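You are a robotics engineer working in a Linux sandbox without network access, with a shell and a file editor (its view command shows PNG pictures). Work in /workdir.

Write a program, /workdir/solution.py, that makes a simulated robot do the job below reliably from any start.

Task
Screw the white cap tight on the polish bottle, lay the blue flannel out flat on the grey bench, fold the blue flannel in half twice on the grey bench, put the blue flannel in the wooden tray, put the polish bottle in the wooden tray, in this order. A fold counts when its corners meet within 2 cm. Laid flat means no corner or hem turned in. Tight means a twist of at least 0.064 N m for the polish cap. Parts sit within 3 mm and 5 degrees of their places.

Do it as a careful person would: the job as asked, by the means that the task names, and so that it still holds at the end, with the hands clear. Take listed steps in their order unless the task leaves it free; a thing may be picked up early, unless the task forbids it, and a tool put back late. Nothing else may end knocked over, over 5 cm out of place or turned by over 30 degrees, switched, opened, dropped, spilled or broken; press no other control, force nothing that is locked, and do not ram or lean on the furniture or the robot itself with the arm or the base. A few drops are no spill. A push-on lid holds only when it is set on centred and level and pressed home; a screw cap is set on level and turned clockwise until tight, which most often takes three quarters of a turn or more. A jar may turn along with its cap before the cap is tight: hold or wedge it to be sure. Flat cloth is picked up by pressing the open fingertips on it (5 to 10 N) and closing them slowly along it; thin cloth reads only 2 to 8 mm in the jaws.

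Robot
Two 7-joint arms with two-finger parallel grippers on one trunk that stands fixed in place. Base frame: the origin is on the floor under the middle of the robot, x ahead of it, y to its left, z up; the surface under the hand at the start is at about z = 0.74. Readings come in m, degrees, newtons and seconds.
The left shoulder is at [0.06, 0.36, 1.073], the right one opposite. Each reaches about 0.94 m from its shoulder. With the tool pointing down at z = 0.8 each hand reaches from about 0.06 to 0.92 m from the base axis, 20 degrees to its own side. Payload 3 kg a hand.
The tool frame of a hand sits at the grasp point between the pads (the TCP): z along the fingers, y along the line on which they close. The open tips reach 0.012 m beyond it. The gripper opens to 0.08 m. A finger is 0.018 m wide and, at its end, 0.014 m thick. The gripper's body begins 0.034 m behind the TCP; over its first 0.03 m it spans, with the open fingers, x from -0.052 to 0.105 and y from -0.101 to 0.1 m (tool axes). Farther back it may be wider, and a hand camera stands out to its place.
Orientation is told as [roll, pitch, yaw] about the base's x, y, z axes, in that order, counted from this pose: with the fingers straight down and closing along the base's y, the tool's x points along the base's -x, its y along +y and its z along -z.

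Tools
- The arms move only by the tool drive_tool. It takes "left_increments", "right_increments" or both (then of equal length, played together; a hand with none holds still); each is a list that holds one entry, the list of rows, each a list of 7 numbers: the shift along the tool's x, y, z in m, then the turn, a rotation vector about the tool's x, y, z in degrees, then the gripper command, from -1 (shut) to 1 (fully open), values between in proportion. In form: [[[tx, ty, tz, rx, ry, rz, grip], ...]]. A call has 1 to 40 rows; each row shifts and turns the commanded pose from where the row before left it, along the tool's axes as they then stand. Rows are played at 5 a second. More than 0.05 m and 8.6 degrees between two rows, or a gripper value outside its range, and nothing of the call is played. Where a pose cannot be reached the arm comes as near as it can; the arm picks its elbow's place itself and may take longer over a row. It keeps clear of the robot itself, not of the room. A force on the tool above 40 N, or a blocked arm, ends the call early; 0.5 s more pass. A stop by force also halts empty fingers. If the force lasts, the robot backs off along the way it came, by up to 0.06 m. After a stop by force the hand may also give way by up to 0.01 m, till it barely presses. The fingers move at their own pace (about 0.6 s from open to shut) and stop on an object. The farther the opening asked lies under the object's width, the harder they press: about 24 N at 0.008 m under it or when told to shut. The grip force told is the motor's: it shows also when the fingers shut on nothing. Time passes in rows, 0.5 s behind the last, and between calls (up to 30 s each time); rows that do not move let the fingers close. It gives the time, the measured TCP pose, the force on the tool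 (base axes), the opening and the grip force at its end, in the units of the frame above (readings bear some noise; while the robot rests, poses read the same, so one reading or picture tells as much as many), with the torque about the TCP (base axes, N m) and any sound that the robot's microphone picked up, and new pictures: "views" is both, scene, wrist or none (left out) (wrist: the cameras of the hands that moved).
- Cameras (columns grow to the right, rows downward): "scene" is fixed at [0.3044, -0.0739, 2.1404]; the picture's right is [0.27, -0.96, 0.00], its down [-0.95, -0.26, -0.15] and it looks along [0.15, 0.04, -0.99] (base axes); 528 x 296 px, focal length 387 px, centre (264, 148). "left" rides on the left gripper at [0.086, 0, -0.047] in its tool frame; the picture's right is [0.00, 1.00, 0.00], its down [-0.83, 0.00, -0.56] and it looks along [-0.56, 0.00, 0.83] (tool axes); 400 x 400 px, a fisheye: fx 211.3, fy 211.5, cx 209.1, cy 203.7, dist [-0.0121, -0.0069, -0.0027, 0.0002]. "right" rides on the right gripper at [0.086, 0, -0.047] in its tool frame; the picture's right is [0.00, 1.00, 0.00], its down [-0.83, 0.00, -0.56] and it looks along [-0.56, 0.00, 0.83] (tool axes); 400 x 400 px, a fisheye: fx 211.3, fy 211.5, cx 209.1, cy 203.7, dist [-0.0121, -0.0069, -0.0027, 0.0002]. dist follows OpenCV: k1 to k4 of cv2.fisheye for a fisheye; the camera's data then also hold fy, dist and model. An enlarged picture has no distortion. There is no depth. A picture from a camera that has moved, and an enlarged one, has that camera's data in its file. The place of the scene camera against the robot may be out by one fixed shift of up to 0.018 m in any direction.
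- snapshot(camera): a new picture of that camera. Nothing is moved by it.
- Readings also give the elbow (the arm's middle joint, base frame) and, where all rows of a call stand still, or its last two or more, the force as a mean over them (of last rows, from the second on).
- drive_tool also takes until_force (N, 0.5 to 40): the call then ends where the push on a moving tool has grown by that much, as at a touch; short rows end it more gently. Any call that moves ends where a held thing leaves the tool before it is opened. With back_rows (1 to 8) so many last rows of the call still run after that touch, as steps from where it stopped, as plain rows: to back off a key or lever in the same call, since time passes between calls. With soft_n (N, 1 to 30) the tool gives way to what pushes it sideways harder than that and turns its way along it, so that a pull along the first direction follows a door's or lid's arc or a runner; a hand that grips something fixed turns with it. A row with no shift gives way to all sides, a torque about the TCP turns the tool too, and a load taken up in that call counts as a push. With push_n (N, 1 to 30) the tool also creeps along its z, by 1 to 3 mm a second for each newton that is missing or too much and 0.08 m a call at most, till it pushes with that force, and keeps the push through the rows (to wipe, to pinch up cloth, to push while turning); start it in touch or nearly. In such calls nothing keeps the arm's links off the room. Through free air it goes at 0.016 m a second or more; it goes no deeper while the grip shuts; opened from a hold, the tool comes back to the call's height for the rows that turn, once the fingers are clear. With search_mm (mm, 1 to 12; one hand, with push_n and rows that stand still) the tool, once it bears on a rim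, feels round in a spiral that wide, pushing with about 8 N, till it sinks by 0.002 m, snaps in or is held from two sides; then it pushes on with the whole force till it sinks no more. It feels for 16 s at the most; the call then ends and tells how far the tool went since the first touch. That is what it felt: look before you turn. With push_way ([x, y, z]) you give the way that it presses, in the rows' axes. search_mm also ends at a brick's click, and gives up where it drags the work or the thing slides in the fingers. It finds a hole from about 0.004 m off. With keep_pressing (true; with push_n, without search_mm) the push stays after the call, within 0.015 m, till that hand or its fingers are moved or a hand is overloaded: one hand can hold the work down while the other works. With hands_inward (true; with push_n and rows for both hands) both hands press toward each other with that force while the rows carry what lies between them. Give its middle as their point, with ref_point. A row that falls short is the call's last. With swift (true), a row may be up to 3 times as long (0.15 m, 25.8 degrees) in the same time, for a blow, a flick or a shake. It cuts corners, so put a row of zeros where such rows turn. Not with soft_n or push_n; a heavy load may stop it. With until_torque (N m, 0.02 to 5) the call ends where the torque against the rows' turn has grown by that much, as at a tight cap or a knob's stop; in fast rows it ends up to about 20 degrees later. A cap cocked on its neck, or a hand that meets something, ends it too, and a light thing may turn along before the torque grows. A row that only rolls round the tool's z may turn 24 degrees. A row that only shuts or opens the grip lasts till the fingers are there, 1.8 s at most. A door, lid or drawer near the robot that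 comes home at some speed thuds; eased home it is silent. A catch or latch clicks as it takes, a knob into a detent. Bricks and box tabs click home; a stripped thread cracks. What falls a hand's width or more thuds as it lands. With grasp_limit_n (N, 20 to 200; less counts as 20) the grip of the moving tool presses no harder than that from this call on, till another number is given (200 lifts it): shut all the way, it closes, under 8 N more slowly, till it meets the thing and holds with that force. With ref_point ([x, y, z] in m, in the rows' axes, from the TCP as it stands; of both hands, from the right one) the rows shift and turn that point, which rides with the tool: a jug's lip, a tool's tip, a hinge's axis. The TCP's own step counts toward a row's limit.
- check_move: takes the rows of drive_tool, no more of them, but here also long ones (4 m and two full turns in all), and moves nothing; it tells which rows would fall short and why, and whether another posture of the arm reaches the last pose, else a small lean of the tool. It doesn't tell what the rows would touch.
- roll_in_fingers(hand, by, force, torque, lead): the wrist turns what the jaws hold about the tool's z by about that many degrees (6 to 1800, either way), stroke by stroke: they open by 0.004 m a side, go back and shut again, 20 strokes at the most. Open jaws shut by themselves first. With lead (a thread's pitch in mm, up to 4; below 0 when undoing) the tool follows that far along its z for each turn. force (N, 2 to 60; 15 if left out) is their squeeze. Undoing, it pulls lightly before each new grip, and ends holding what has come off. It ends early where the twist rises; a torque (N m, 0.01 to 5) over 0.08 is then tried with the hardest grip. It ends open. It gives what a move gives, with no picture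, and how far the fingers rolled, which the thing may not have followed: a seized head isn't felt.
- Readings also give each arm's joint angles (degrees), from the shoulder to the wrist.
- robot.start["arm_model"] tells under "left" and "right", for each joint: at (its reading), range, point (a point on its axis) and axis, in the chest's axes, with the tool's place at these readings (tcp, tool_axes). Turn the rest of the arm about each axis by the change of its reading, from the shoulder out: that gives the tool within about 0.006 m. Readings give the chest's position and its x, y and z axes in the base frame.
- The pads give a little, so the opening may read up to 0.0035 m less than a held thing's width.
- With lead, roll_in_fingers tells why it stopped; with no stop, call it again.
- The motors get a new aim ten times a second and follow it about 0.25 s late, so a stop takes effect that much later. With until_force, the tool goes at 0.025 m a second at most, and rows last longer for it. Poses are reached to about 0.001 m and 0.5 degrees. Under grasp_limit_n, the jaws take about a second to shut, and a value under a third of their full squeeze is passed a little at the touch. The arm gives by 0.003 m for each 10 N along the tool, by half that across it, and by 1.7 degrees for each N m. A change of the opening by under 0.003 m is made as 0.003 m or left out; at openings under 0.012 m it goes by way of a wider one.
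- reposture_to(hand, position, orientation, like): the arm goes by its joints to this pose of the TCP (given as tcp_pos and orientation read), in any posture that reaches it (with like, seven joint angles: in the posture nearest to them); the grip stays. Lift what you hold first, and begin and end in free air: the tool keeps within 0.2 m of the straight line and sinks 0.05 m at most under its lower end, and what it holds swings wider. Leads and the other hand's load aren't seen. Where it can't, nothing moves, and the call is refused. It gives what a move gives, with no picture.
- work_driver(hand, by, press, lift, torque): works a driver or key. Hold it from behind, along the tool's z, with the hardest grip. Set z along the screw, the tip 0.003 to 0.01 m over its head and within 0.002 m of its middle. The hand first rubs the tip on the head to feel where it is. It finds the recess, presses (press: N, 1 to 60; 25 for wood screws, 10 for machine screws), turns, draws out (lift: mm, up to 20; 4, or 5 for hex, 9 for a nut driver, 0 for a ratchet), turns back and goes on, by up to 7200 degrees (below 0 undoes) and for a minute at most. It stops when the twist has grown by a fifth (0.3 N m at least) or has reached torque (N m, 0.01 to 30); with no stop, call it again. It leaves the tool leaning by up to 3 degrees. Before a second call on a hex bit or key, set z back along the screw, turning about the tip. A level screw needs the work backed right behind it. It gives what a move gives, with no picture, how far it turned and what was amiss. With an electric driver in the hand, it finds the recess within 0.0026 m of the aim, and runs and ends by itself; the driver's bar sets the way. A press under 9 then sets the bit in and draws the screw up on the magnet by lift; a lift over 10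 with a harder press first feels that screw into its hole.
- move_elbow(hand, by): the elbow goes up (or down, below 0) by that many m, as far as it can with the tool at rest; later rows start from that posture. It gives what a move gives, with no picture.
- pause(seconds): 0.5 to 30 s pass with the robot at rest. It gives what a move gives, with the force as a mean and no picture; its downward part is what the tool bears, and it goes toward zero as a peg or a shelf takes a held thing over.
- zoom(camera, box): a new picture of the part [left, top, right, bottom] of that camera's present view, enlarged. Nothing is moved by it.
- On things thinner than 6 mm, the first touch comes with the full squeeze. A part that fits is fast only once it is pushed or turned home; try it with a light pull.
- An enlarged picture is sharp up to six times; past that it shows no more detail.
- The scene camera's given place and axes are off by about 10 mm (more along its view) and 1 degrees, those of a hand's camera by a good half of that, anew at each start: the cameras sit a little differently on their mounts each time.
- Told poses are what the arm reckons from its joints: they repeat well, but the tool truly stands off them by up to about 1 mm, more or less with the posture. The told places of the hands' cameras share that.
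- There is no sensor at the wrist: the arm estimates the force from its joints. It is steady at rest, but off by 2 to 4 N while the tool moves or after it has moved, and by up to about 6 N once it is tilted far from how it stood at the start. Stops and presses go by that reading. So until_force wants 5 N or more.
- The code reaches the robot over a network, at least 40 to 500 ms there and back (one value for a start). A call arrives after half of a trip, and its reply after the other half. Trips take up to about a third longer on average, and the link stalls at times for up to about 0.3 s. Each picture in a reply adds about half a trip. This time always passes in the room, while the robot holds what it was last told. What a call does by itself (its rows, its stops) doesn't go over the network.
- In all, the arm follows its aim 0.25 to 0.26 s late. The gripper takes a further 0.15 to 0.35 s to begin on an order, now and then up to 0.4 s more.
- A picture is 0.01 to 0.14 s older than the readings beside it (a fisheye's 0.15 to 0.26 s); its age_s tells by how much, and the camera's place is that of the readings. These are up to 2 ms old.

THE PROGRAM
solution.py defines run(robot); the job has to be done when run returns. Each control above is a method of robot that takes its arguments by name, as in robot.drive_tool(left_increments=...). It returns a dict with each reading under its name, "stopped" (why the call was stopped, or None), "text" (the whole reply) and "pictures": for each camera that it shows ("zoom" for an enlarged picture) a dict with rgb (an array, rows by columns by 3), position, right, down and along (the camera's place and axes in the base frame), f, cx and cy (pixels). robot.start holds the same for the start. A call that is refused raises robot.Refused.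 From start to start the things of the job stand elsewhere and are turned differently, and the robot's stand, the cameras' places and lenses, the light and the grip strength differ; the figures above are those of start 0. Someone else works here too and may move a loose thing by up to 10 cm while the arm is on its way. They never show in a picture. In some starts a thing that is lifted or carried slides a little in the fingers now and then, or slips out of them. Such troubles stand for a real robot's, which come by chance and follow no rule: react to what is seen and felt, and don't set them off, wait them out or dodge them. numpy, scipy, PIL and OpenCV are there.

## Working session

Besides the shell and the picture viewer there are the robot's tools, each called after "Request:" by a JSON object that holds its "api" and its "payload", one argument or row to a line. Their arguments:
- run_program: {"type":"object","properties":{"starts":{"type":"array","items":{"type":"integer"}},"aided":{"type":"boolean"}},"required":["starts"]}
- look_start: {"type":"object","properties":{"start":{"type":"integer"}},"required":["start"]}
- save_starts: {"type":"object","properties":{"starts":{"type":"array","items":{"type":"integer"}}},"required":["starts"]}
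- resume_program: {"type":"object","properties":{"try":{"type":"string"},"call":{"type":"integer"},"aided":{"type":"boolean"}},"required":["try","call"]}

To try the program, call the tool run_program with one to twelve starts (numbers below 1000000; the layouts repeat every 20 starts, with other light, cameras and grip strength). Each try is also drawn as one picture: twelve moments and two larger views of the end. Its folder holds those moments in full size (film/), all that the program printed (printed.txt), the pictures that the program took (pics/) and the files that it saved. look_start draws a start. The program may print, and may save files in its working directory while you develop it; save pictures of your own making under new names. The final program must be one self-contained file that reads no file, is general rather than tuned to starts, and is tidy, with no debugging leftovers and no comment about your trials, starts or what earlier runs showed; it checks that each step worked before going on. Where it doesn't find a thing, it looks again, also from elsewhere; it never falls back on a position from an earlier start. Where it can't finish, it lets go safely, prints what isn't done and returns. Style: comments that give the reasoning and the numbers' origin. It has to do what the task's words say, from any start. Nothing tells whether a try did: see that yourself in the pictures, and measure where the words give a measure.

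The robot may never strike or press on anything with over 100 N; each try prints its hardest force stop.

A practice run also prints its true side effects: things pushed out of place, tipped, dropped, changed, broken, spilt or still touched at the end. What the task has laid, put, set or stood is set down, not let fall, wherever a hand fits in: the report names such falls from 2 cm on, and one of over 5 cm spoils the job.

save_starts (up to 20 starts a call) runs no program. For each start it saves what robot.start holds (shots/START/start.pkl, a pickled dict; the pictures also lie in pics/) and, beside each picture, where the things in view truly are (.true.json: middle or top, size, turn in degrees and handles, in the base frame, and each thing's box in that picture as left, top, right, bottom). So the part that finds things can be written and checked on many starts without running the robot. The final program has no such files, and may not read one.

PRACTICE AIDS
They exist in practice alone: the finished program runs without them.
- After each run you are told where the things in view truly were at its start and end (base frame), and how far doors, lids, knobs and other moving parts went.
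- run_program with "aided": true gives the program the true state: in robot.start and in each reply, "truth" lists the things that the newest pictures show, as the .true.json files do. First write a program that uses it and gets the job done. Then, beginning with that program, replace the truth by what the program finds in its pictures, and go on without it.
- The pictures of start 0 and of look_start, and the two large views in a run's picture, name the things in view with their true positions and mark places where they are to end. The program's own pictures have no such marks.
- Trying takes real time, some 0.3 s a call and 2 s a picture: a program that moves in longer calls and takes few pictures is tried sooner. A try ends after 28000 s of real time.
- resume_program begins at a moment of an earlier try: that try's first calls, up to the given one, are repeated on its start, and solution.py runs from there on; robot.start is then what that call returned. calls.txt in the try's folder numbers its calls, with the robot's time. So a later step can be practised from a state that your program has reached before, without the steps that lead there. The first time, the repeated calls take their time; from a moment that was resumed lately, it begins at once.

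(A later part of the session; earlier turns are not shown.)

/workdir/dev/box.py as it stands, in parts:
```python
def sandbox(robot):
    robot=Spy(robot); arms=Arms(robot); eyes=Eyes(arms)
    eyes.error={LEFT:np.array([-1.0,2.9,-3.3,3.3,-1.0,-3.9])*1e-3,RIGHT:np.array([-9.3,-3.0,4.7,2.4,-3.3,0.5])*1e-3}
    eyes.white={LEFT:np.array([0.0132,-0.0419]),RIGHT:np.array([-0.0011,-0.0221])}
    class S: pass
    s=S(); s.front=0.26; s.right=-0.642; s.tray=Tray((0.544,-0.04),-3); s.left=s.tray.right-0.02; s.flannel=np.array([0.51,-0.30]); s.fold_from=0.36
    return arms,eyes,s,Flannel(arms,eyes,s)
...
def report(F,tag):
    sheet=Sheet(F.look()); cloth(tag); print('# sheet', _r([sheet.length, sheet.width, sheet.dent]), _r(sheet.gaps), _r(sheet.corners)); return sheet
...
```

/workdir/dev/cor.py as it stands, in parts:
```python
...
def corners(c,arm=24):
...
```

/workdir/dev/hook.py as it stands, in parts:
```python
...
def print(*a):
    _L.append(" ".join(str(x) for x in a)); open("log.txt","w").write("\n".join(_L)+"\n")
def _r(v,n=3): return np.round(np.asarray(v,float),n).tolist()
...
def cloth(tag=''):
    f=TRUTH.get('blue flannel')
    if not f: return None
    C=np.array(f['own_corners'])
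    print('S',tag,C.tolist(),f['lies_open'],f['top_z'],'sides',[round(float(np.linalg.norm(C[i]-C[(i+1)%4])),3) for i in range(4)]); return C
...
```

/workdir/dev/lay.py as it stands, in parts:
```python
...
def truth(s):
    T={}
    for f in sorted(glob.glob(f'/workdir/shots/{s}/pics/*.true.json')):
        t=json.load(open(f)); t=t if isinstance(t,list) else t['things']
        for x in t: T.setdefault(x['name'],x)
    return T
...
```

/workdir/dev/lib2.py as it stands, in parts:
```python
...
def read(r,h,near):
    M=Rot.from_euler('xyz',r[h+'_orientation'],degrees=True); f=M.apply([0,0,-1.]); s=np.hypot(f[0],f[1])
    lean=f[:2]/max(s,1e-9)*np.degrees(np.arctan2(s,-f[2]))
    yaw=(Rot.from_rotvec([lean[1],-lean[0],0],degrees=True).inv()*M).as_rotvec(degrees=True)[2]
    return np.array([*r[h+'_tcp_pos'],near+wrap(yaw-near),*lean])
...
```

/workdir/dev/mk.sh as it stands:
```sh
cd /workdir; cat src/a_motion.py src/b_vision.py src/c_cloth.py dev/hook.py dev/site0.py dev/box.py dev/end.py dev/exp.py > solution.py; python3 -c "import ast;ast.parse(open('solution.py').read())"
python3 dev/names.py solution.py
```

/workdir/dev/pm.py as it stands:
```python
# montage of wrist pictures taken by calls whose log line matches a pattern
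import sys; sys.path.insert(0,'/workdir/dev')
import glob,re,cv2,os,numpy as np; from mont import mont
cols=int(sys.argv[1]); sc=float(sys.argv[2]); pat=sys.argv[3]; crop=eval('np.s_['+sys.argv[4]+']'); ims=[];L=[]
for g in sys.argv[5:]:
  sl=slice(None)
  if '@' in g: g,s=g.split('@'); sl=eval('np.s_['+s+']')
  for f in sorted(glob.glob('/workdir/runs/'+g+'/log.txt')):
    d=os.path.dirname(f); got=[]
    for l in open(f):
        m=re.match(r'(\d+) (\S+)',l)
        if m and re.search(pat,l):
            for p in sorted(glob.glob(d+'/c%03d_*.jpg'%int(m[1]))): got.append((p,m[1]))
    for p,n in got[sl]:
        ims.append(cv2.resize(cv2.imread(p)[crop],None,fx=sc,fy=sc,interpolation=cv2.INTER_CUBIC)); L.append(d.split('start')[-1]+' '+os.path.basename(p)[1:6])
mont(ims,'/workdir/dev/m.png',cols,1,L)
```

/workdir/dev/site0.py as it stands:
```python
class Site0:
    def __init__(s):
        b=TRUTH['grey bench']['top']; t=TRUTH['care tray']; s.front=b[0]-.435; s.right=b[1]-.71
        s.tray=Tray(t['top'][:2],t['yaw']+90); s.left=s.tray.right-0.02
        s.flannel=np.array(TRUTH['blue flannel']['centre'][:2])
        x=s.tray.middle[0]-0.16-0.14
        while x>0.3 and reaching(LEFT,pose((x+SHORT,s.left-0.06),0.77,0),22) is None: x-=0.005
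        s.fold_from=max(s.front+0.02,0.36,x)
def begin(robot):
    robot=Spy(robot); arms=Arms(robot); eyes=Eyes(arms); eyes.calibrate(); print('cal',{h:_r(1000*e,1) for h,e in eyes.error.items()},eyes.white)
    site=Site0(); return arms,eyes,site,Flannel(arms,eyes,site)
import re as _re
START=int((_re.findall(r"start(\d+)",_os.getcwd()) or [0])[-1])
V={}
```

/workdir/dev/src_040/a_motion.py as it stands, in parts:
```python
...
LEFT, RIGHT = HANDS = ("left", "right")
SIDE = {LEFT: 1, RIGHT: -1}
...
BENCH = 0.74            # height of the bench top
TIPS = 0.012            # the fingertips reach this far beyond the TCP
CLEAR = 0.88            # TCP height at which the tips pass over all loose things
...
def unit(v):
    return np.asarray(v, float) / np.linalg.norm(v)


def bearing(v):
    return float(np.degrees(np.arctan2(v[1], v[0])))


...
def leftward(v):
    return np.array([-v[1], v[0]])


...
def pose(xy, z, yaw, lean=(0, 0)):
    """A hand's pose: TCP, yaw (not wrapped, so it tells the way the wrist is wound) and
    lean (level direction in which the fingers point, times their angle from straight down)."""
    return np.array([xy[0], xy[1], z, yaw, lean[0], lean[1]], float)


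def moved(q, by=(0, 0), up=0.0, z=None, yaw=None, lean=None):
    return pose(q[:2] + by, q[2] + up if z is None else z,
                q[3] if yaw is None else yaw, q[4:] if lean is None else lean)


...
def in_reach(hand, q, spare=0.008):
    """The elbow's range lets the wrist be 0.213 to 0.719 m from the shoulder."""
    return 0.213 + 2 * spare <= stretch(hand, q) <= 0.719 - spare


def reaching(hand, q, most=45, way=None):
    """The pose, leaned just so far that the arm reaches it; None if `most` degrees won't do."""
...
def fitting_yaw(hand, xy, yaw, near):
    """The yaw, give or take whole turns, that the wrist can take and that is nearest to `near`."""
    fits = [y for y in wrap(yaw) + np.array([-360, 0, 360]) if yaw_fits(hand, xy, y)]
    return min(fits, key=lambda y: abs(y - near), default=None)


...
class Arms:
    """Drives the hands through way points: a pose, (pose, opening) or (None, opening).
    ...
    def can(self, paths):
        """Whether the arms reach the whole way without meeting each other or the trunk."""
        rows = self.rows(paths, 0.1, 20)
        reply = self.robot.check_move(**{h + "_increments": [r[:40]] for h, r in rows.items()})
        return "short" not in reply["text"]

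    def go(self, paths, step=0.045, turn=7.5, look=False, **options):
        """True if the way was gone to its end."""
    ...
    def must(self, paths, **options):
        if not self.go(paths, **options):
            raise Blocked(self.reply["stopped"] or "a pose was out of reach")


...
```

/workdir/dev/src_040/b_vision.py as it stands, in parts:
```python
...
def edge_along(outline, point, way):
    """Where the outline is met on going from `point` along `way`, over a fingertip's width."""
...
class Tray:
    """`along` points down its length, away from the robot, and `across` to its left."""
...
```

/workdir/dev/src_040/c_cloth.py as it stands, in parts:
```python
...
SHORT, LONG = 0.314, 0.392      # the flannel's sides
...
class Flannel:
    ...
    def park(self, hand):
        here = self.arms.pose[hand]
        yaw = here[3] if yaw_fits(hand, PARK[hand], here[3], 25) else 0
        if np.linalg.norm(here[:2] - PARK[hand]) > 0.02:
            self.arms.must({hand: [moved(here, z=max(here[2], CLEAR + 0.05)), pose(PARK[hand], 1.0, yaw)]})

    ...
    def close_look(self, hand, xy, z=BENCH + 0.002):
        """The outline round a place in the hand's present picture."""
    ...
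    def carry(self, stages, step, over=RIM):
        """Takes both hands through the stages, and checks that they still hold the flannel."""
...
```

View /workdir/dev/m.png

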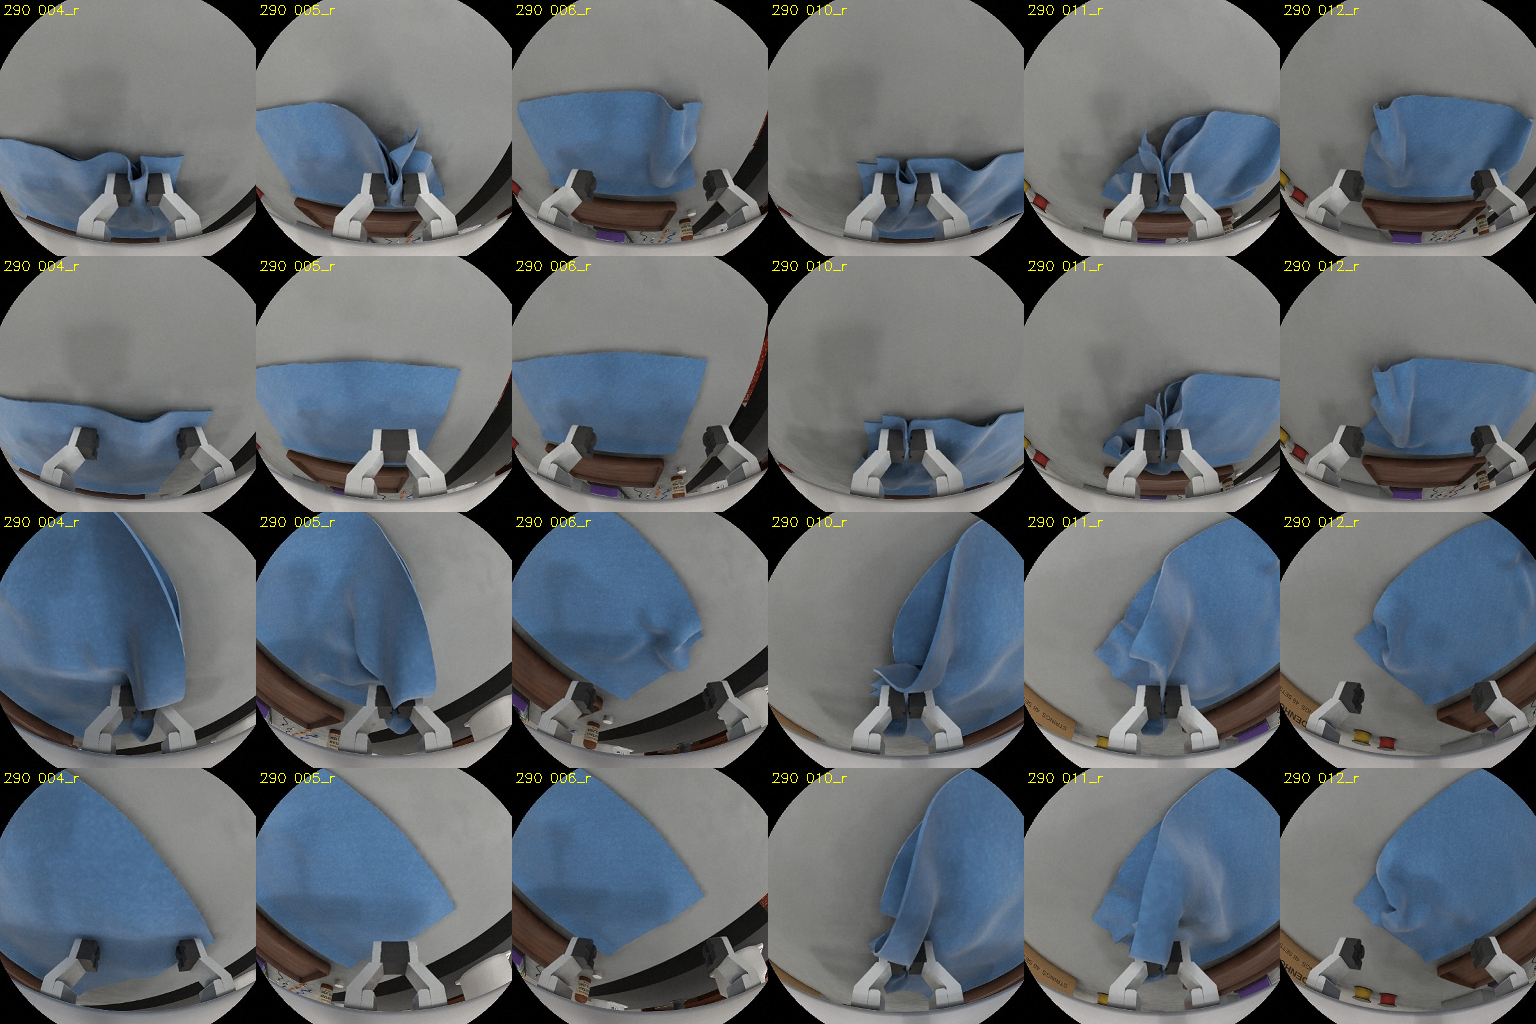

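```bash
cd /workdir; cat > dev/t13.py <<'EOF'
import sys; sys.path.insert(0,'/workdir/dev')
from lay import truth
exec(open('/workdir/src/a_motion.py').read()+open('/workdir/src/b_vision.py').read())
for k in range(20):
    T=truth(k); t=Tray(T['care tray']['top'][:2],T['care tray']['yaw']+90); b=T['grey bench']['top']; front=b[0]-.435; right=b[1]-.71; left=t.right-0.02
    def far(y,lean,way=None,z=0.755):
        x=1.0
        while x>0 and reaching(LEFT,pose((x,y),z,0),lean,way) is None: x-=0.005
        return x
    def near(y):
        x=0.1
        while not in_reach(RIGHT,pose((x,y),0.755,0)) and x<0.6: x+=0.005
        return x
    print(k,'front %.2f left %.2f right %.2f tray x %.2f..%.2f'%(front,left,right,t.middle[0]-.16,t.middle[0]+.16),'| left far: up %.2f, 17 sideways %.2f, 17 out %.2f, 35 out %.2f'%(far(left-.03,0),far(left-.03,17,np.array([0,-1.])),far(left-.03,17),far(left-.03,35,z=0.775)),'| right near %.2f %.2f'%(near(left-.19),near(left-.31)))
EOF
python3 dev/t13.py
```

```text
0 front 0.31 left -0.18 right -0.59 tray x 0.48..0.80 | left far: up 0.60, 17 sideways 0.65, 17 out 0.67, 35 out 0.73 | right near 0.35 0.32
1 front 0.31 left -0.12 right -0.59 tray x 0.46..0.78 | left far: up 0.66, 17 sideways 0.70, 17 out 0.72, 35 out 0.77 | right near 0.35 0.35
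2 front 0.36 left -0.06 right -0.54 tray x 0.59..0.91 | left far: up 0.71, 17 sideways 0.74, 17 out 0.77, 35 out 0.81 | right near 0.33 0.35
3 front 0.41 left -0.04 right -0.49 tray x 0.55..0.87 | left far: up 0.72, 17 sideways 0.75, 17 out 0.78, 35 out 0.82 | right near 0.33 0.35
4 front 0.31 left -0.16 right -0.59 tray x 0.46..0.78 | left far: up 0.62, 17 sideways 0.67, 17 out 0.69, 35 out 0.74 | right near 0.35 0.33
5 front 0.26 left 0.02 right -0.44 tray x 0.47..0.79 | left far: up 0.75, 17 sideways 0.78, 17 out 0.81, 35 out 0.85 | right near 0.29 0.35
6 front 0.26 left -0.22 right -0.64 tray x 0.35..0.67 | left far: up 0.56, 17 sideways 0.62, 17 out 0.64, 35 out 0.70 | right near 0.35 0.30
7 front 0.31 left -0.15 right -0.59 tray x 0.56..0.88 | left far: up 0.63, 17 sideways 0.67, 17 out 0.70, 35 out 0.75 | right near 0.35 0.34
8 front 0.26 left 0.12 right -0.34 tray x 0.46..0.78 | left far: up 0.80, 17 sideways 0.82, 17 out 0.85, 35 out 0.89 | right near 0.10 0.30
9 front 0.36 left -0.11 right -0.54 tray x 0.56..0.88 | left far: up 0.66, 17 sideways 0.70, 17 out 0.73, 35 out 0.78 | right near 0.35 0.35
10 front 0.26 left -0.19 right -0.64 tray x 0.38..0.70 | left far: up 0.60, 17 sideways 0.65, 17 out 0.67, 35 out 0.72 | right near 0.35 0.32
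11 front 0.41 left -0.06 right -0.49 tray x 0.61..0.93 | left far: up 0.71, 17 sideways 0.74, 17 out 0.77, 35 out 0.81 | right near 0.33 0.35
12 front 0.41 left -0.14 right -0.59 tray x 0.59..0.91 | left far: up 0.64, 17 sideways 0.69, 17 out 0.71, 35 out 0.76 | right near 0.35 0.34
13 front 0.41 left -0.07 right -0.49 tray x 0.56..0.88 | left far: up 0.70, 17 sideways 0.73, 17 out 0.76, 35 out 0.81 | right near 0.34 0.35
14 front 0.26 left -0.11 right -0.54 tray x 0.40..0.72 | left far: up 0.67, 17 sideways 0.71, 17 out 0.73, 35 out 0.78 | right near 0.35 0.35
15 front 0.26 left -0.02 right -0.44 tray x 0.45..0.77 | left far: up 0.73, 17 sideways 0.76, 17 out 0.79, 35 out 0.84 | right near 0.31 0.35
16 front 0.41 left -0.24 right -0.69 tray x 0.54..0.86 | left far: up 0.54, 17 sideways 0.60, 17 out 0.62, 35 out 0.68 | right near 0.35 0.29
17 front 0.26 left -0.17 right -0.64 tray x 0.47..0.79 | left far: up 0.62, 17 sideways 0.66, 17 out 0.69, 35 out 0.74 | right near 0.35 0.33
18 front 0.36 left -0.11 right -0.54 tray x 0.57..0.89 | left far: up 0.67, 17 sideways 0.71, 17 out 0.74, 35 out 0.78 | right near 0.35 0.35
19 front 0.36 left -0.16 right -0.59 tray x 0.46..0.78 | left far: up 0.62, 17 sideways 0.67, 17 out 0.69, 35 out 0.74 | right near 0.35 0.33
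```

```bash
cd /workdir; cat > dev/t14.py <<'EOF'
import glob,re,ast,numpy as np
for f in sorted(glob.glob('/workdir/runs/0[34]*/log.txt')):
    for l in open(f):
        m=re.match(r'S (flat) (\[\[.*\]\]) (\S+)',l)
        if m:
            C=np.array(ast.literal_eval(m[2]))[:,:2]; u=(C[1]+C[2]-C[0]-C[3])/2; v=(C[2]+C[3]-C[0]-C[1])/2
            cr=u[0]*v[1]-u[1]*v[0]
            print(f.split('/')[-2],int(f.split('start')[1].split('/')[0])%20,'skew %.3f'%(u@v/np.linalg.norm(u)/np.linalg.norm(v)),'face',int(np.sign(cr)),'u',np.round(u,3),'v',np.round(v,3))
EOF
python3 dev/t14.py
```

```text
031_start134 14 skew 0.027 face 1 u [-0.004 -0.31 ] v [ 0.393 -0.016]
031_start197 17 skew 0.047 face 1 u [-0.021 -0.309] v [ 0.384 -0.045]
031_start209 9 skew 0.030 face 1 u [-0.016 -0.311] v [ 0.39  -0.031]
031_start234 14 skew 0.028 face 1 u [-0.01  -0.308] v [ 0.392 -0.025]
031_start27 7 skew 0.029 face 1 u [-0.02  -0.308] v [ 0.389 -0.037]
031_start49 9 skew 0.024 face 1 u [-0.005 -0.308] v [ 0.39  -0.015]
031_start70 10 skew 0.023 face 1 u [-0.016 -0.311] v [ 0.389 -0.029]
033_start274 14 skew 0.030 face 1 u [-0.014 -0.31 ] v [ 0.392 -0.03 ]
033_start290 10 skew 0.025 face 1 u [-0.015 -0.31 ] v [ 0.39  -0.029]
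033_start307 7 skew 0.044 face 1 u [-0.014 -0.308] v [ 0.39  -0.035]
033_start324 4 skew 0.015 face 1 u [-0.012 -0.303] v [ 0.391 -0.022]
033_start353 13 skew 0.010 face 1 u [-0.037 -0.308] v [ 0.386 -0.05 ]
033_start437 17 skew 0.043 face 1 u [-0.016 -0.308] v [ 0.387 -0.038]
033_start465 5 skew 0.036 face 1 u [-0.017 -0.308] v [ 0.392 -0.036]
034_start494 14 skew 0.030 face 1 u [-0.016 -0.31 ] v [ 0.391 -0.032]
034_start517 17 skew 0.037 face 1 u [-0.016 -0.31 ] v [ 0.389 -0.034]
034_start525 5 skew 0.031 face 1 u [-0.016 -0.308] v [ 0.387 -0.031]
034_start567 7 skew 0.059 face 1 u [-0.021 -0.307] v [ 0.381 -0.048]
034_start590 10 skew 0.041 face 1 u [-0.014 -0.308] v [ 0.386 -0.034]
034_start661 1 skew 0.045 face 1 u [-0.014 -0.308] v [ 0.388 -0.034]
034_start700 0 skew 0.029 face 1 u [ 0.01  -0.308] v [0.391 0.002]
040_start730 10 skew 0.028 face 1 u [-0.014 -0.312] v [ 0.388 -0.028]
040_start749 9 skew 0.042 face 1 u [-0.016 -0.31 ] v [ 0.388 -0.037]
040_start778 18 skew 0.045 face 1 u [-0.019 -0.307] v [ 0.39  -0.041]
040_start785 5 skew 0.073 face 1 u [ 0.023 -0.308] v [0.384 0.001]
040_start803 3 skew 0.044 face 1 u [-0.015 -0.306] v [ 0.387 -0.036]
040_start834 14 skew 0.035 face 1 u [-0.015 -0.308] v [ 0.388 -0.032]
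040_start847 7 skew 0.042 face 1 u [-0.018 -0.307] v [ 0.388 -0.039]
040_start897 17 skew 0.036 face 1 u [-0.02 -0.31] v [ 0.386 -0.04 ]
040_start932 12 skew 0.040 face 1 u [-0.019 -0.309] v [ 0.383 -0.039]
```

```bash
cd /workdir; cp dev/exp.py dev/exp044.py; cat > dev/end.py <<'EOF'
def square_corner(outline, guess, a, b):
    near = outline[np.linalg.norm(outline - guess, axis=1) < 0.09]
    inside = near[(near @ (a + b)).argmin()] + 0.03 * (a + b)
    return edge_along(outline, inside, -a) + edge_along(outline, inside, -b) - inside
def fold_end(self, corners, targets, length, lean, span, over):
    """corners, targets: dicts by hand"""
    arms = self.arms
    left = unit(corners[LEFT] - corners[RIGHT]); way = leftward(left) * np.sign(leftward(left) @ (targets[LEFT] - corners[LEFT]))
    turn = np.sign(leftward(left) @ way)
    def at(h, z):
        across = -SIDE[h] * left
        return pose(corners[h] + way * (over + span / 2) + V['aside'] * across, z,
                    fitting_yaw(h, corners[h], bearing(across), -90 * SIDE[h]), across * lean)
    for h in HANDS:
        here = arms.pose[h]
        arms.must({h: [(moved(here, z=max(here[2], CLEAR)), span), moved(at(h, 0.9), 0.05 * SIDE[h] * left), moved(at(h, 0.84), -0.02 * way)]}, turn=8.4, look=True)
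        corners[h] = square_corner(self.close_look(h, corners[h], BENCH + 0.003), corners[h], way, -SIDE[h] * left)
    arms.must({h: [at(h, 0.79), at(h, 0.765)] for h in HANDS})
    for h in HANDS:
        arms.go({h: [at(h, 0.748)]}, step=0.002, until_force=5)
    count = int(span / 0.005)
    arms.go({h: [None] * 2 + [(None, span * (1 - k / count)) for k in range(count + 1)] + [None] * 2 for h in HANDS}, push_n=7, look=True)
    print('# swept', _r(corners[RIGHT]), _r(corners[LEFT]), arms.width); cloth('swept')
    apart = (arms.pose[LEFT] - arms.pose[RIGHT])[:2] @ left
    yaws = {h: arms.pose[h][3] - bearing(left) for h in HANDS}
    held = over + span; r = length / 2 - held; z0 = BENCH + TIPS
    def stage(corner, left, along, z, pitch=0):
        way = turn * leftward(left)
        return {h: pose(corner + along * way + (V['aside'] + apart * (h == LEFT)) * left, z, yaws[h] + bearing(left), -SIDE[h] * lean * left - pitch * way) for h in HANDS}
    self.carry([stage(corners[RIGHT], left, over + span / 2 + r * (1 - np.cos(a)), z0 + max(0.02, 0.9 * r * np.sin(a))) for a in np.radians([0, 30, 60, 90])], 0.02)
    targets = {h: targets[h] - way * span / 2 for h in HANDS}
    for angles in ([70, 45], [25, 0]):
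        targets = {h: square_corner(self.close_look(h, targets[h], BENCH + 0.003), targets[h], -way, -SIDE[h] * left) for h in HANDS}
        left = unit(targets[LEFT] - targets[RIGHT])
        print('# target', _r(targets[RIGHT]), _r(targets[LEFT]))
        zs = [max(V['zrel'], z0 + 0.9 * r * np.sin(a)) for a in np.radians(angles)]
        self.carry([stage(targets[RIGHT], left, -(held + r * (1 - np.cos(a)) + V['short']), z, V['pitch'] * np.cos(a)) for a, z in zip(np.radians(angles), zs)], 0.015, BENCH)
    here = dict(arms.pose)
    arms.must({h: [(None, 0.08)] * 4 for h in HANDS}, look=True); cloth('opened')
    arms.must({h: [moved(arms.pose[h], z=0.84)] for h in HANDS}, look=True); cloth('lifted')
    self.middle, self.radius = targets[RIGHT] - length / 4 * way + 0.1 * left, 0.15
    return targets, way, left
def wipe(self, corner, way, across, z):
    arms = self.arms
    q = pose(corner - 0.075 * way + 0.012 * across, z, arms.pose[RIGHT][3])
    arms.must({RIGHT: [(moved(q, z=0.84), 0.0), q]})
    arms.must({RIGHT: [moved(q, 0.09 * way)]}, step=0.008, look=True); cloth('wiped')
    arms.must({RIGHT: [moved(arms.pose[RIGHT], z=CLEAR)]})
EOF
cat > dev/exp.py <<'EOF'
def run(robot):
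    arms,eyes,site,F=sandbox(robot); n=int(_re.findall(r"(\d+)_start",_os.getcwd())[-1]) if '_start' in _os.getcwd() else int(_os.environ.get('N',48))
    V.update(aside=0.02,short=0.0,zrel=0.775,pitch=0); span,over=[(0.052,0.016),(0.044,0.008)][n%2]
    print('# variant',V,span,over)
    try:
        c=np.array([[0.361, -0.19], [0.348, -0.391], [0.67, -0.4], [0.674, -0.206]])
        t,way,left=fold_end(F,{LEFT:c[0],RIGHT:c[1]},{LEFT:c[3],RIGHT:c[2]},SHORT,14,span,over)
        F.park(LEFT); wipe(F,t[RIGHT],way,left,0.760); sheet=report(F,'fold2')
    except Failed as e: print('FAILED',e)
EOF
sh dev/mk.sh; BOX=1 N=48 python3 dev/mock.py 290 FAILED '#'
```

```text
290 t=40
# variant {'aside': 0.02, 'short': 0.0, 'zrel': 0.775, 'pitch': 0} 0.052 0.016
# swept [0.356, -0.387] [0.358, -0.203] {'left': 0.003, 'right': 0.003}
# target [0.664, -0.391] [0.674, -0.206]
# target [0.666, -0.391] [0.673, -0.206]
# sheet [0.309, 0.193, 0.001] [0.001, 0.001, 0.001, 0.001] [[0.361, -0.194], [0.361, -0.386], [0.67, -0.387], [0.67, -0.194]]
```

Request:
{"api": "resume_program", "payload": {
  "try": "033_start290",
  "call": 72,
  "aided": true
}}

```text
start 290: the program ran to its end; ended at 199 s after 7 calls; force stops 0; side effects: care flannel is still touched; picture: runs/048_start290/film.png
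truly, at the start (base frame, m): polish bottle middle [0.317, 0.033, 0.792], turned -2.0 degrees; polish cap middle [0.322, -0.068, 0.748], turned -65.0 degrees; blue flannel middle [0.526, -0.468, 0.763], its own corners [[0.434, -0.427, 0.75], [0.52, -0.465, 0.741], [0.678, -0.508, 0.741], [0.493, -0.341, 0.741]], 29% lying open; grey bench top [0.695, 0.068, 0.74], turned -90.0 degrees; care tray top [0.544, -0.04, 0.745], turned -93.0 degrees; white power plug middle [0.413, 0.131, 0.745], turned -168.0 degrees; black power plug middle [0.463, 0.138, 0.745], turned -170.0 degrees; orange patch plug middle [0.363, 0.172, 0.746], turned -160.0 degrees; wooden tray middle [0.544, -0.04, 0.752], turned -93.0 degrees; white power lead middle [0.413, 0.24, 0.742]; blue patch plug middle [0.313, 0.255, 0.746], turned -162.0 degrees; orange patch lead middle [0.363, 0.275, 0.743]; black power lead middle [0.463, 0.29, 0.742]
truly, at the end (base frame, m): polish bottle middle [0.317, 0.033, 0.792], turned -2.0 degrees; polish cap middle [0.322, -0.068, 0.748], turned -65.0 degrees; blue flannel middle [0.507, -0.301, 0.75], its own corners [[0.407, -0.39, 0.764], [0.644, -0.406, 0.742], [0.655, -0.397, 0.741], [0.351, -0.373, 0.741]], 45% lying open; grey bench top [0.695, 0.068, 0.74], turned -90.0 degrees; care tray top [0.544, -0.04, 0.745], turned -93.0 degrees; wooden tray middle [0.544, -0.04, 0.752], turned -93.0 degrees
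```

Request:
{"api": "resume_program", "payload": {
  "try": "033_start290",
  "call": 72,
  "aided": true
}}

```text
start 290: the program ran to its end; ended at 219 s after 17 calls; force stops 0; side effects: none; picture: runs/049_start290/film.png
truly, at the start (base frame, m): polish bottle middle [0.317, 0.033, 0.792], turned -2.0 degrees; polish cap middle [0.322, -0.068, 0.748], turned -65.0 degrees; blue flannel middle [0.526, -0.468, 0.763], its own corners [[0.434, -0.427, 0.75], [0.52, -0.465, 0.741], [0.678, -0.508, 0.741], [0.493, -0.341, 0.741]], 29% lying open; grey bench top [0.695, 0.068, 0.74], turned -90.0 degrees; care tray top [0.544, -0.04, 0.745], turned -93.0 degrees; white power plug middle [0.413, 0.131, 0.745], turned -168.0 degrees; black power plug middle [0.463, 0.138, 0.745], turned -170.0 degrees; orange patch plug middle [0.363, 0.172, 0.746], turned -160.0 degrees; wooden tray middle [0.544, -0.04, 0.752], turned -93.0 degrees; white power lead middle [0.413, 0.24, 0.742]; blue patch plug middle [0.313, 0.255, 0.746], turned -162.0 degrees; orange patch lead middle [0.363, 0.275, 0.743]; black power lead middle [0.463, 0.29, 0.742]
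truly, at the end (base frame, m): polish bottle middle [0.317, 0.033, 0.792], turned -2.0 degrees; polish cap middle [0.322, -0.068, 0.748], turned -65.0 degrees; blue flannel middle [0.569, -0.299, 0.746], its own corners [[0.667, -0.402, 0.748], [0.646, -0.405, 0.742], [0.661, -0.394, 0.741], [0.432, -0.274, 0.741]], 31% lying open; grey bench top [0.695, 0.068, 0.74], turned -90.0 degrees; care tray top [0.544, -0.04, 0.745], turned -93.0 degrees; black power lead middle [0.463, 0.29, 0.742]; blue patch lead middle [0.313, 0.435, 0.743]; orange patch plug middle [0.363, 0.172, 0.746], turned -160.0 degrees; pedalboard middle [0.606, 0.435, 0.78], turned -90.0 degrees; wooden tray middle [0.544, -0.04, 0.752], turned -93.0 degrees
```

```bash
cd /workdir; python3 dev/st.py '04[89]*' '.' '.' | cut -c1-200; python3 dev/pm.py 7 0.55 'fold_end|carry|wipe|survey' ':,:' '04[89]_start290@2:'
```

```text
== 048_start290
  # variant {'aside': 0.02, 'short': 0.0, 'zrel': 0.775, 'pitch': 0} 0.052 0.016
  # swept [0.351, -0.387] [0.361, -0.203] {'left': 0.0064, 'right': 0.0023}
 swept   0.45 top23 z1,2,1,1 0-3 (-9,-8) 1-2 (-11,-9)
  FAILED stopped in row 5 (left hand): the held thing left the tool; the commanded pose is now the measured one
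== 049_start290
  # variant {'aside': 0.02, 'short': 0.0, 'zrel': 0.775, 'pitch': 0} 0.044 0.008
  # swept [0.35, -0.387] [0.362, -0.203] {'left': 0.002, 'right': 0.0023}
 swept   0.47 top19 z1,2,2,1 0-3 (5,-8) 1-2 (-15,-11)
 carry   0.39 top104 z76,2,2,1 0-3 (102,-76) 1-2 (-15,-11) w2.0 w2.3
  # target [0.656, -0.405] [0.662, -0.22]
 carry   0.33 top80 z52,2,2,2 0-3 (149,-128) 1-2 (-15,-11) w2.0 w2.3
  # target [0.659, -0.404] [0.661, -0.22]
 carry   0.31 top39 z7,2,1,1 0-3 (165,-131) 1-2 (-15,-11) w2.0 w2.3
 opened  0.31 top41 z13,2,1,1 0-3 (168,-130) 1-2 (-15,-11) w80.0 w80.0
 lifted  0.31 top41 z13,2,1,1 0-3 (168,-130) 1-2 (-15,-11) w80.0 w80.0
 wiped   0.31 top43 z1,2,1,1 0-3 (236,-127) 1-2 (-15,-11) w0.0
 fold2   0.31 top43 z8,2,1,1 0-3 (235,-128) 1-2 (-15,-11) w0.0
  # sheet [0.21, 0.192, 0.037] [0.056, 0.007, 0.005, 0.006] [[0.422, -0.212], [0.481, -0.392], [0.659, -0.406], [0.664, -0.202]]
```

View /workdir/dev/m.png

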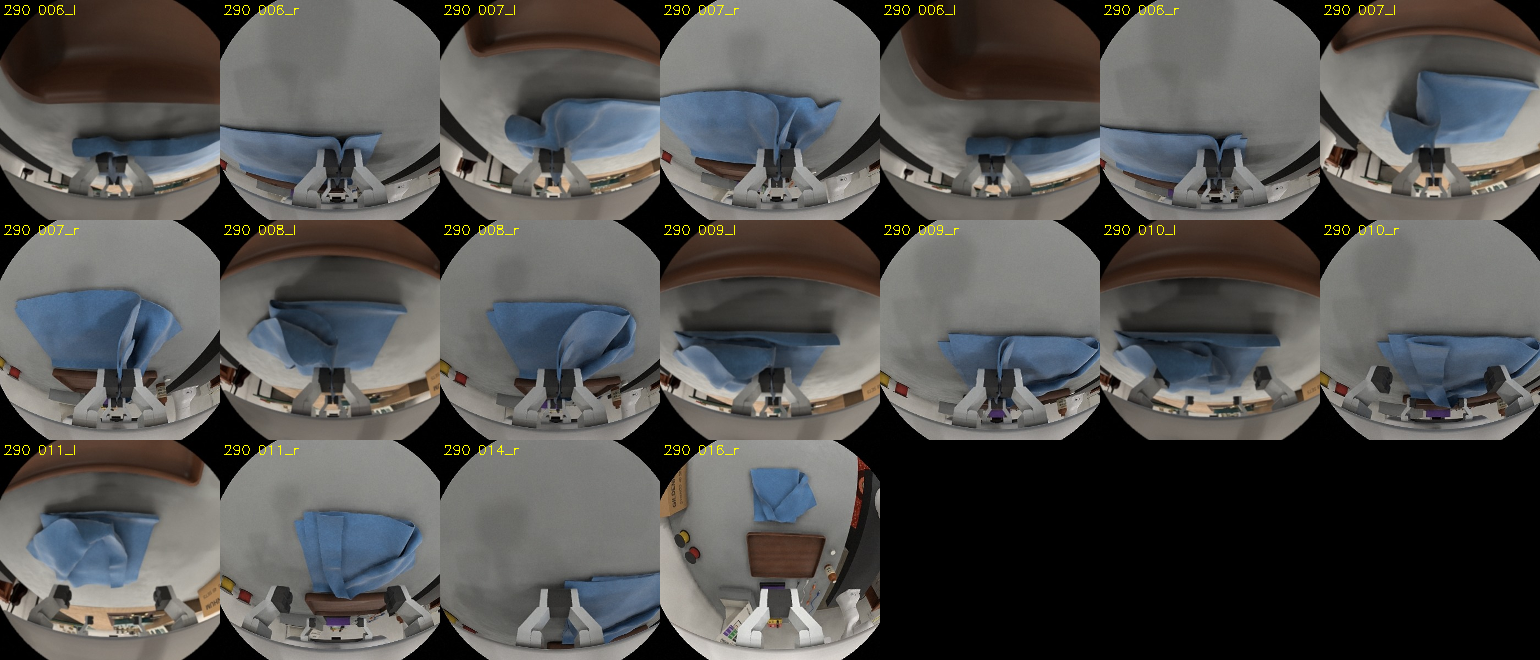

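```bash
cd /workdir; cp dev/exp.py dev/exp048.py; cat > dev/exp.py <<'EOF'
def run(robot):
    arms=Arms(robot)
    arms.must({LEFT:[(pose((0.45,0.2),1.0,-90),0.05)],RIGHT:[(pose((0.45,-0.35),1.0,90),0.05)]})
    for x,yl in [(0.40,-0.28),(0.47,-0.28),(0.40,-0.1),(0.36,0.07),(0.6,-0.15),(0.62,0.05)]:
        for d in (0.135,0.15):
            out=[]
            for lr in (0,8,16):
                ok=None
                for ll in (0,5,10,14,18,22,26,30):
                    L=pose((x,yl),0.755,-90,(0,-ll)); R=pose((x,yl-d),0.755,90,(0,lr))
                    if not in_reach(LEFT,L) or not in_reach(RIGHT,R): continue
                    if arms.can({LEFT:[moved(L,(0,0.05),up=0.05),L],RIGHT:[moved(R,(0,-0.05),up=0.05),R]}): ok=ll; break
                out.append(ok)
            print('#',x,yl,d,out)
EOF
sh dev/mk.sh; BOX=1 N=48 python3 dev/mock.py 290 FAILED '#' | head -3
```

```text
290 t=3
# 0.4 -0.28 0.135 [0, 0, 0]
# 0.4 -0.28 0.15 [0, 0, 0]
```

Request:
{"api": "resume_program", "payload": {
  "try": "033_start290",
  "call": 72
}}

```text
start 290: the program ran to its end; ended at 185 s after 47 calls; force stops 0; side effects: none; picture: runs/050_start290/film.png
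truly, at the start (base frame, m): polish bottle middle [0.317, 0.033, 0.792], turned -2.0 degrees; polish cap middle [0.322, -0.068, 0.748], turned -65.0 degrees; blue flannel middle [0.526, -0.468, 0.763], its own corners [[0.434, -0.427, 0.75], [0.52, -0.465, 0.741], [0.678, -0.508, 0.741], [0.493, -0.341, 0.741]], 29% lying open; grey bench top [0.695, 0.068, 0.74], turned -90.0 degrees; care tray top [0.544, -0.04, 0.745], turned -93.0 degrees; white power plug middle [0.413, 0.131, 0.745], turned -168.0 degrees; black power plug middle [0.463, 0.138, 0.745], turned -170.0 degrees; orange patch plug middle [0.363, 0.172, 0.746], turned -160.0 degrees; wooden tray middle [0.544, -0.04, 0.752], turned -93.0 degrees; white power lead middle [0.413, 0.24, 0.742]; blue patch plug middle [0.313, 0.255, 0.746], turned -162.0 degrees; orange patch lead middle [0.363, 0.275, 0.743]; black power lead middle [0.463, 0.29, 0.742]
truly, at the end (base frame, m): polish bottle middle [0.317, 0.033, 0.792], turned -2.0 degrees; polish cap middle [0.322, -0.068, 0.748], turned -65.0 degrees; blue flannel middle [0.513, -0.298, 0.742], its own corners [[0.348, -0.388, 0.741], [0.661, -0.401, 0.742], [0.672, -0.392, 0.741], [0.358, -0.381, 0.741]], 50% lying open; grey bench top [0.695, 0.068, 0.74], turned -90.0 degrees; care tray top [0.544, -0.04, 0.745], turned -93.0 degrees; black power plug middle [0.463, 0.138, 0.745], turned -170.0 degrees; white power lead middle [0.413, 0.24, 0.742]; white power plug middle [0.413, 0.131, 0.745], turned -168.0 degrees; orange patch plug middle [0.363, 0.172, 0.746], turned -160.0 degrees; black power lead middle [0.463, 0.29, 0.742]; orange patch lead middle [0.363, 0.275, 0.743]; blue patch plug middle [0.313, 0.255, 0.746], turned -162.0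 degrees; white power plug middle [0.413, 0.349, 0.745], turned -167.0 degrees; orange patch plug middle [0.363, 0.378, 0.746], turned -160.0 degrees; black power plug middle [0.413, 0.428, 0.745], turned -170.0 degrees; black power plug middle [0.463, 0.442, 0.745], turned -170.0 degrees
```

```bash
cd /workdir; cat runs/050*/log.txt
```

```text
# 0.4 -0.28 0.135 [0, 14, 5]
# 0.4 -0.28 0.15 [0, 5, 5]
# 0.47 -0.28 0.135 [0, 5, 0]
# 0.47 -0.28 0.15 [0, 0, 5]
# 0.4 -0.1 0.135 [0, 0, 5]
# 0.4 -0.1 0.15 [0, 0, 5]
# 0.36 0.07 0.135 [0, 0, 0]
# 0.36 0.07 0.15 [0, 0, 0]
# 0.6 -0.15 0.135 [0, 0, 0]
# 0.6 -0.15 0.15 [0, 0, 0]
# 0.62 0.05 0.135 [0, 0, 0]
# 0.62 0.05 0.15 [0, 0, 0]
```

```bash
cd /workdir; python3 - <<'EOF'
s=open('dev/end.py').read()
s=s.replace("def fold_end(self, corners, targets, length, lean, span, over):","def fold_end(self, corners, targets, length, lean, span, over, tilt=0, follow=0, lag=2):")
s=s.replace("fitting_yaw(h, corners[h], bearing(across), -90 * SIDE[h]), across * lean)","fitting_yaw(h, corners[h], bearing(across), -90 * SIDE[h]), across * lean + way * tilt)")
s=s.replace("""    count = int(span / 0.005)
    arms.go({h: [None] * 2 + [(None, span * (1 - k / count)) for k in range(count + 1)] + [None] * 2 for h in HANDS}, push_n=7, look=True)
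""","""    count = int(span / 0.005)
    arms.go({h: [None] * 2 + [(moved(arms.pose[h], follow * way * span / 2 * max(0, k - lag) / count), span * max(0, 1 - k / count))
                              for k in range(count + lag + 1)] + [None] * 2 for h in HANDS}, push_n=7, look=True)
""")
s=s.replace("over + span / 2 + r * (1 - np.cos(a))","over + span / 2 * (1 + follow) + r * (1 - np.cos(a))")
s=s.replace("targets[h] - way * span / 2 for","targets[h] - way * span / 2 * (1 - follow) for")
s=s.replace("0.012 * across, z","across, z")
open('dev/end.py','w').write(s)
EOF
cat > dev/exp.py <<'EOF'
def run(robot):
    arms,eyes,site,F=sandbox(robot); n=int(_re.findall(r"(\d+)_start",_os.getcwd())[-1]) if '_start' in _os.getcwd() else int(_os.environ.get('N',48))
    V.update(aside=0.024,short=0.0,zrel=0.775,pitch=0); v=[(0.046,-0.005,3,1),(0.05,-0.005,1.5,0),(0.06,0.012,0,0)][n%3]
    print('# variant',V,v)
    try:
        c=np.array([[0.361, -0.19], [0.348, -0.391], [0.67, -0.4], [0.674, -0.206]])
        t,way,left=fold_end(F,{LEFT:c[0],RIGHT:c[1]},{LEFT:c[3],RIGHT:c[2]},SHORT,0,*v)
        F.park(LEFT); wipe(F,t[RIGHT],way,0.014*left,0.761); wipe(F,t[LEFT],way,-0.02*left,0.761); sheet=report(F,'fold2')
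    except Failed as e: print('FAILED',e)
EOF
sh dev/mk.sh; BOX=1 N=51 python3 dev/mock.py 290 FAILED '#'
```

```text
290 t=47
# variant {'aside': 0.024, 'short': 0.0, 'zrel': 0.775, 'pitch': 0} (0.046, -0.005, 3, 1)
# swept [0.355, -0.388] [0.358, -0.203] {'left': 0.003, 'right': 0.003}
# target [0.663, -0.392] [0.672, -0.206]
# target [0.665, -0.392] [0.672, -0.207]
# sheet [0.309, 0.193, 0.001] [0.001, 0.0, 0.001, 0.001] [[0.361, -0.193], [0.361, -0.386], [0.67, -0.386], [0.67, -0.193]]
```

Request:
{"api": "resume_program", "payload": {
  "try": "033_start290",
  "call": 72,
  "aided": true
}}

```text
start 290: the program ran to its end; ended at 231 s after 20 calls; force stops 1, the hardest at 40 N; side effects: care flannel is still touched; picture: runs/051_start290/film.png
truly, at the start (base frame, m): polish bottle middle [0.317, 0.033, 0.792], turned -2.0 degrees; polish cap middle [0.322, -0.068, 0.748], turned -65.0 degrees; blue flannel middle [0.526, -0.468, 0.763], its own corners [[0.434, -0.427, 0.75], [0.52, -0.465, 0.741], [0.678, -0.508, 0.741], [0.493, -0.341, 0.741]], 29% lying open; grey bench top [0.695, 0.068, 0.74], turned -90.0 degrees; care tray top [0.544, -0.04, 0.745], turned -93.0 degrees; white power plug middle [0.413, 0.131, 0.745], turned -168.0 degrees; black power plug middle [0.463, 0.138, 0.745], turned -170.0 degrees; orange patch plug middle [0.363, 0.172, 0.746], turned -160.0 degrees; wooden tray middle [0.544, -0.04, 0.752], turned -93.0 degrees; white power lead middle [0.413, 0.24, 0.742]; blue patch plug middle [0.313, 0.255, 0.746], turned -162.0 degrees; orange patch lead middle [0.363, 0.275, 0.743]; black power lead middle [0.463, 0.29, 0.742]
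truly, at the end (base frame, m): polish bottle middle [0.317, 0.033, 0.792], turned -2.0 degrees; polish cap middle [0.322, -0.068, 0.748], turned -65.0 degrees; blue flannel middle [0.583, -0.252, 0.948], its own corners [[0.588, -0.286, 1.101], [0.624, -0.298, 0.821], [0.616, -0.303, 0.818], [0.588, -0.267, 1.098]], 9% lying open; grey bench top [0.695, 0.068, 0.74], turned -90.0 degrees; care tray top [0.544, -0.04, 0.745], turned -93.0 degrees; blue patch plug middle [0.313, 0.255, 0.746], turned -162.0 degrees; black power lead middle [0.463, 0.29, 0.742]; white power lead middle [0.413, 0.24, 0.742]; blue patch lead middle [0.313, 0.435, 0.743]; orange patch plug middle [0.363, 0.172, 0.746], turned -160.0 degrees; white power plug middle [0.413, 0.131, 0.745], turned -168.0 degrees; black power plug middle [0.463, 0.138, 0.745], turned -170.0 degrees; pedalboard middle [0.606, 0.435, 0.78], turned -90.0 degrees; wooden tray middle [0.544, -0.04, 0.752], turned -93.0 degrees
```

Request:
{"api": "resume_program", "payload": {
  "try": "033_start290",
  "call": 72,
  "aided": true
}}

```text
start 290: the program ran to its end; ended at 186 s after 3 calls; force stops 0; side effects: none; picture: runs/052_start290/film.png
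truly, at the start (base frame, m): polish bottle middle [0.317, 0.033, 0.792], turned -2.0 degrees; polish cap middle [0.322, -0.068, 0.748], turned -65.0 degrees; blue flannel middle [0.526, -0.468, 0.763], its own corners [[0.434, -0.427, 0.75], [0.52, -0.465, 0.741], [0.678, -0.508, 0.741], [0.493, -0.341, 0.741]], 29% lying open; grey bench top [0.695, 0.068, 0.74], turned -90.0 degrees; care tray top [0.544, -0.04, 0.745], turned -93.0 degrees; white power plug middle [0.413, 0.131, 0.745], turned -168.0 degrees; black power plug middle [0.463, 0.138, 0.745], turned -170.0 degrees; orange patch plug middle [0.363, 0.172, 0.746], turned -160.0 degrees; wooden tray middle [0.544, -0.04, 0.752], turned -93.0 degrees; white power lead middle [0.413, 0.24, 0.742]; blue patch plug middle [0.313, 0.255, 0.746], turned -162.0 degrees; orange patch lead middle [0.363, 0.275, 0.743]; black power lead middle [0.463, 0.29, 0.742]
truly, at the end (base frame, m): polish bottle middle [0.317, 0.033, 0.792], turned -2.0 degrees; polish cap middle [0.322, -0.068, 0.748], turned -65.0 degrees; blue flannel middle [0.513, -0.298, 0.742], its own corners [[0.348, -0.388, 0.741], [0.661, -0.401, 0.742], [0.672, -0.392, 0.741], [0.358, -0.381, 0.741]], 50% lying open; grey bench top [0.695, 0.068, 0.74], turned -90.0 degrees; care tray top [0.544, -0.04, 0.745], turned -93.0 degrees; wooden tray middle [0.544, -0.04, 0.752], turned -93.0 degrees; orange patch plug middle [0.363, 0.172, 0.746], turned -160.0 degrees
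```

Request:
{"api": "resume_program", "payload": {
  "try": "033_start290",
  "call": 72,
  "aided": true
}}

```text
start 290: the program ran to its end; ended at 184 s after 3 calls; force stops 0; side effects: none; picture: runs/053_start290/film.png
truly, at the start (base frame, m): polish bottle middle [0.317, 0.033, 0.792], turned -2.0 degrees; polish cap middle [0.322, -0.068, 0.748], turned -65.0 degrees; blue flannel middle [0.526, -0.468, 0.763], its own corners [[0.434, -0.427, 0.75], [0.52, -0.465, 0.741], [0.678, -0.508, 0.741], [0.493, -0.341, 0.741]], 29% lying open; grey bench top [0.695, 0.068, 0.74], turned -90.0 degrees; care tray top [0.544, -0.04, 0.745], turned -93.0 degrees; white power plug middle [0.413, 0.131, 0.745], turned -168.0 degrees; black power plug middle [0.463, 0.138, 0.745], turned -170.0 degrees; orange patch plug middle [0.363, 0.172, 0.746], turned -160.0 degrees; wooden tray middle [0.544, -0.04, 0.752], turned -93.0 degrees; white power lead middle [0.413, 0.24, 0.742]; blue patch plug middle [0.313, 0.255, 0.746], turned -162.0 degrees; orange patch lead middle [0.363, 0.275, 0.743]; black power lead middle [0.463, 0.29, 0.742]
truly, at the end (base frame, m): polish cap middle [0.322, -0.068, 0.748], turned -65.0 degrees; blue flannel middle [0.513, -0.298, 0.742], its own corners [[0.348, -0.388, 0.741], [0.661, -0.401, 0.742], [0.672, -0.392, 0.741], [0.358, -0.381, 0.741]], 50% lying open; grey bench top [0.695, 0.068, 0.74], turned -90.0 degrees; care tray top [0.544, -0.04, 0.745], turned -93.0 degrees; wooden tray middle [0.544, -0.04, 0.752], turned -93.0 degrees
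```

```bash
cd /workdir; python3 dev/st.py '05[123]*' '.' '.' | cut -c1-200; python3 dev/pm.py 7 0.55 'fold_end|carry|wipe|survey' ':,:' '05[123]_start290@2:'
```

```text
== 051_start290
  # variant {'aside': 0.024, 'short': 0.0, 'zrel': 0.775, 'pitch': 0} (0.046, -0.005, 3, 1)
  # swept [0.351, -0.386] [0.362, -0.201] {'left': 0.0354, 'right': 0.0342}
 swept   0.49 top17 z1,2,1,1 0-3 (-3,-6) 1-2 (-10,-9)
 carry   0.29 top128 z112,2,1,98 (-1,-13) (146,-26) (156,-18) at (508,-380) MAX 192 w2.3 w3.2
  # target [0.661, -0.405] [0.668, -0.218]
 carry   0.25 top99 z84,2,1,70 (0,-13) (68,-20) (78,-12) at (586,-386) MAX 113 w2.3 w3.2
  # target [0.663, -0.405] [0.67, -0.219]
 carry   0.23 top47 z31,2,1,17 (-1,-13) (32,-20) (42,-11) at (621,-387) MAX 52 w2.3 w3.2
 opened  0.23 top33 z21,1,1,11 (-5,-17) (53,-21) (63,-12) at (600,-386) MAX 71 w79.5 w80.0
 lifted  0.23 top33 z21,1,1,11 (-5,-17) (53,-21) (63,-12) at (600,-386) MAX 71 w79.5 w80.0
 wiped   0.24 top28 z7,2,1,4 (0,-19) (60,-12) (67,-1) at (677,-384) MAX 69 w3.5
 wiped   0.2 top42 z8,7,1,5 (-1,-19) (117,-180) (129,-170) at (684,-232) MAX 214 w3.5
 fold2   0.09 top378 z361,84,81,358 0-3 (0,-19) 1-2 (8,7) w3.5
  # sheet [0.175, 0.41, 0.016] [0.007, 0.025, 0.028, 0.007] [[0.465, 0.124], [0.563, -0.334], [0.703, -0.239], [0.665, 0.114]]
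== 053_start290
  # variant {'aside': 0.024, 'short': 0.0, 'zrel': 0.775, 'pitch': 0} (0.06, 0.012, 0, 0)
  3 fold_end:1192 t184+2.1(3) l[0.402, -0.226, 0.782][0, 0, -94] w60.0 F (row 3: the arm would meet the other arm; short by 0.018 m and 0.0 degrees)
  FAILED a pose was out of reach
== 052_start290
  # variant {'aside': 0.024, 'short': 0.0, 'zrel': 0.775, 'pitch': 0} (0.05, -0.005, 1.5, 0)
  3 fold_end:1192 t186+3.5(3) l[0.372, -0.221, 0.808][1, 0, -94] w49.9 F (row 2: the arm would meet the other arm; short by 0.019 m and 0.0 degrees)
  FAILED a pose was out of reach
```

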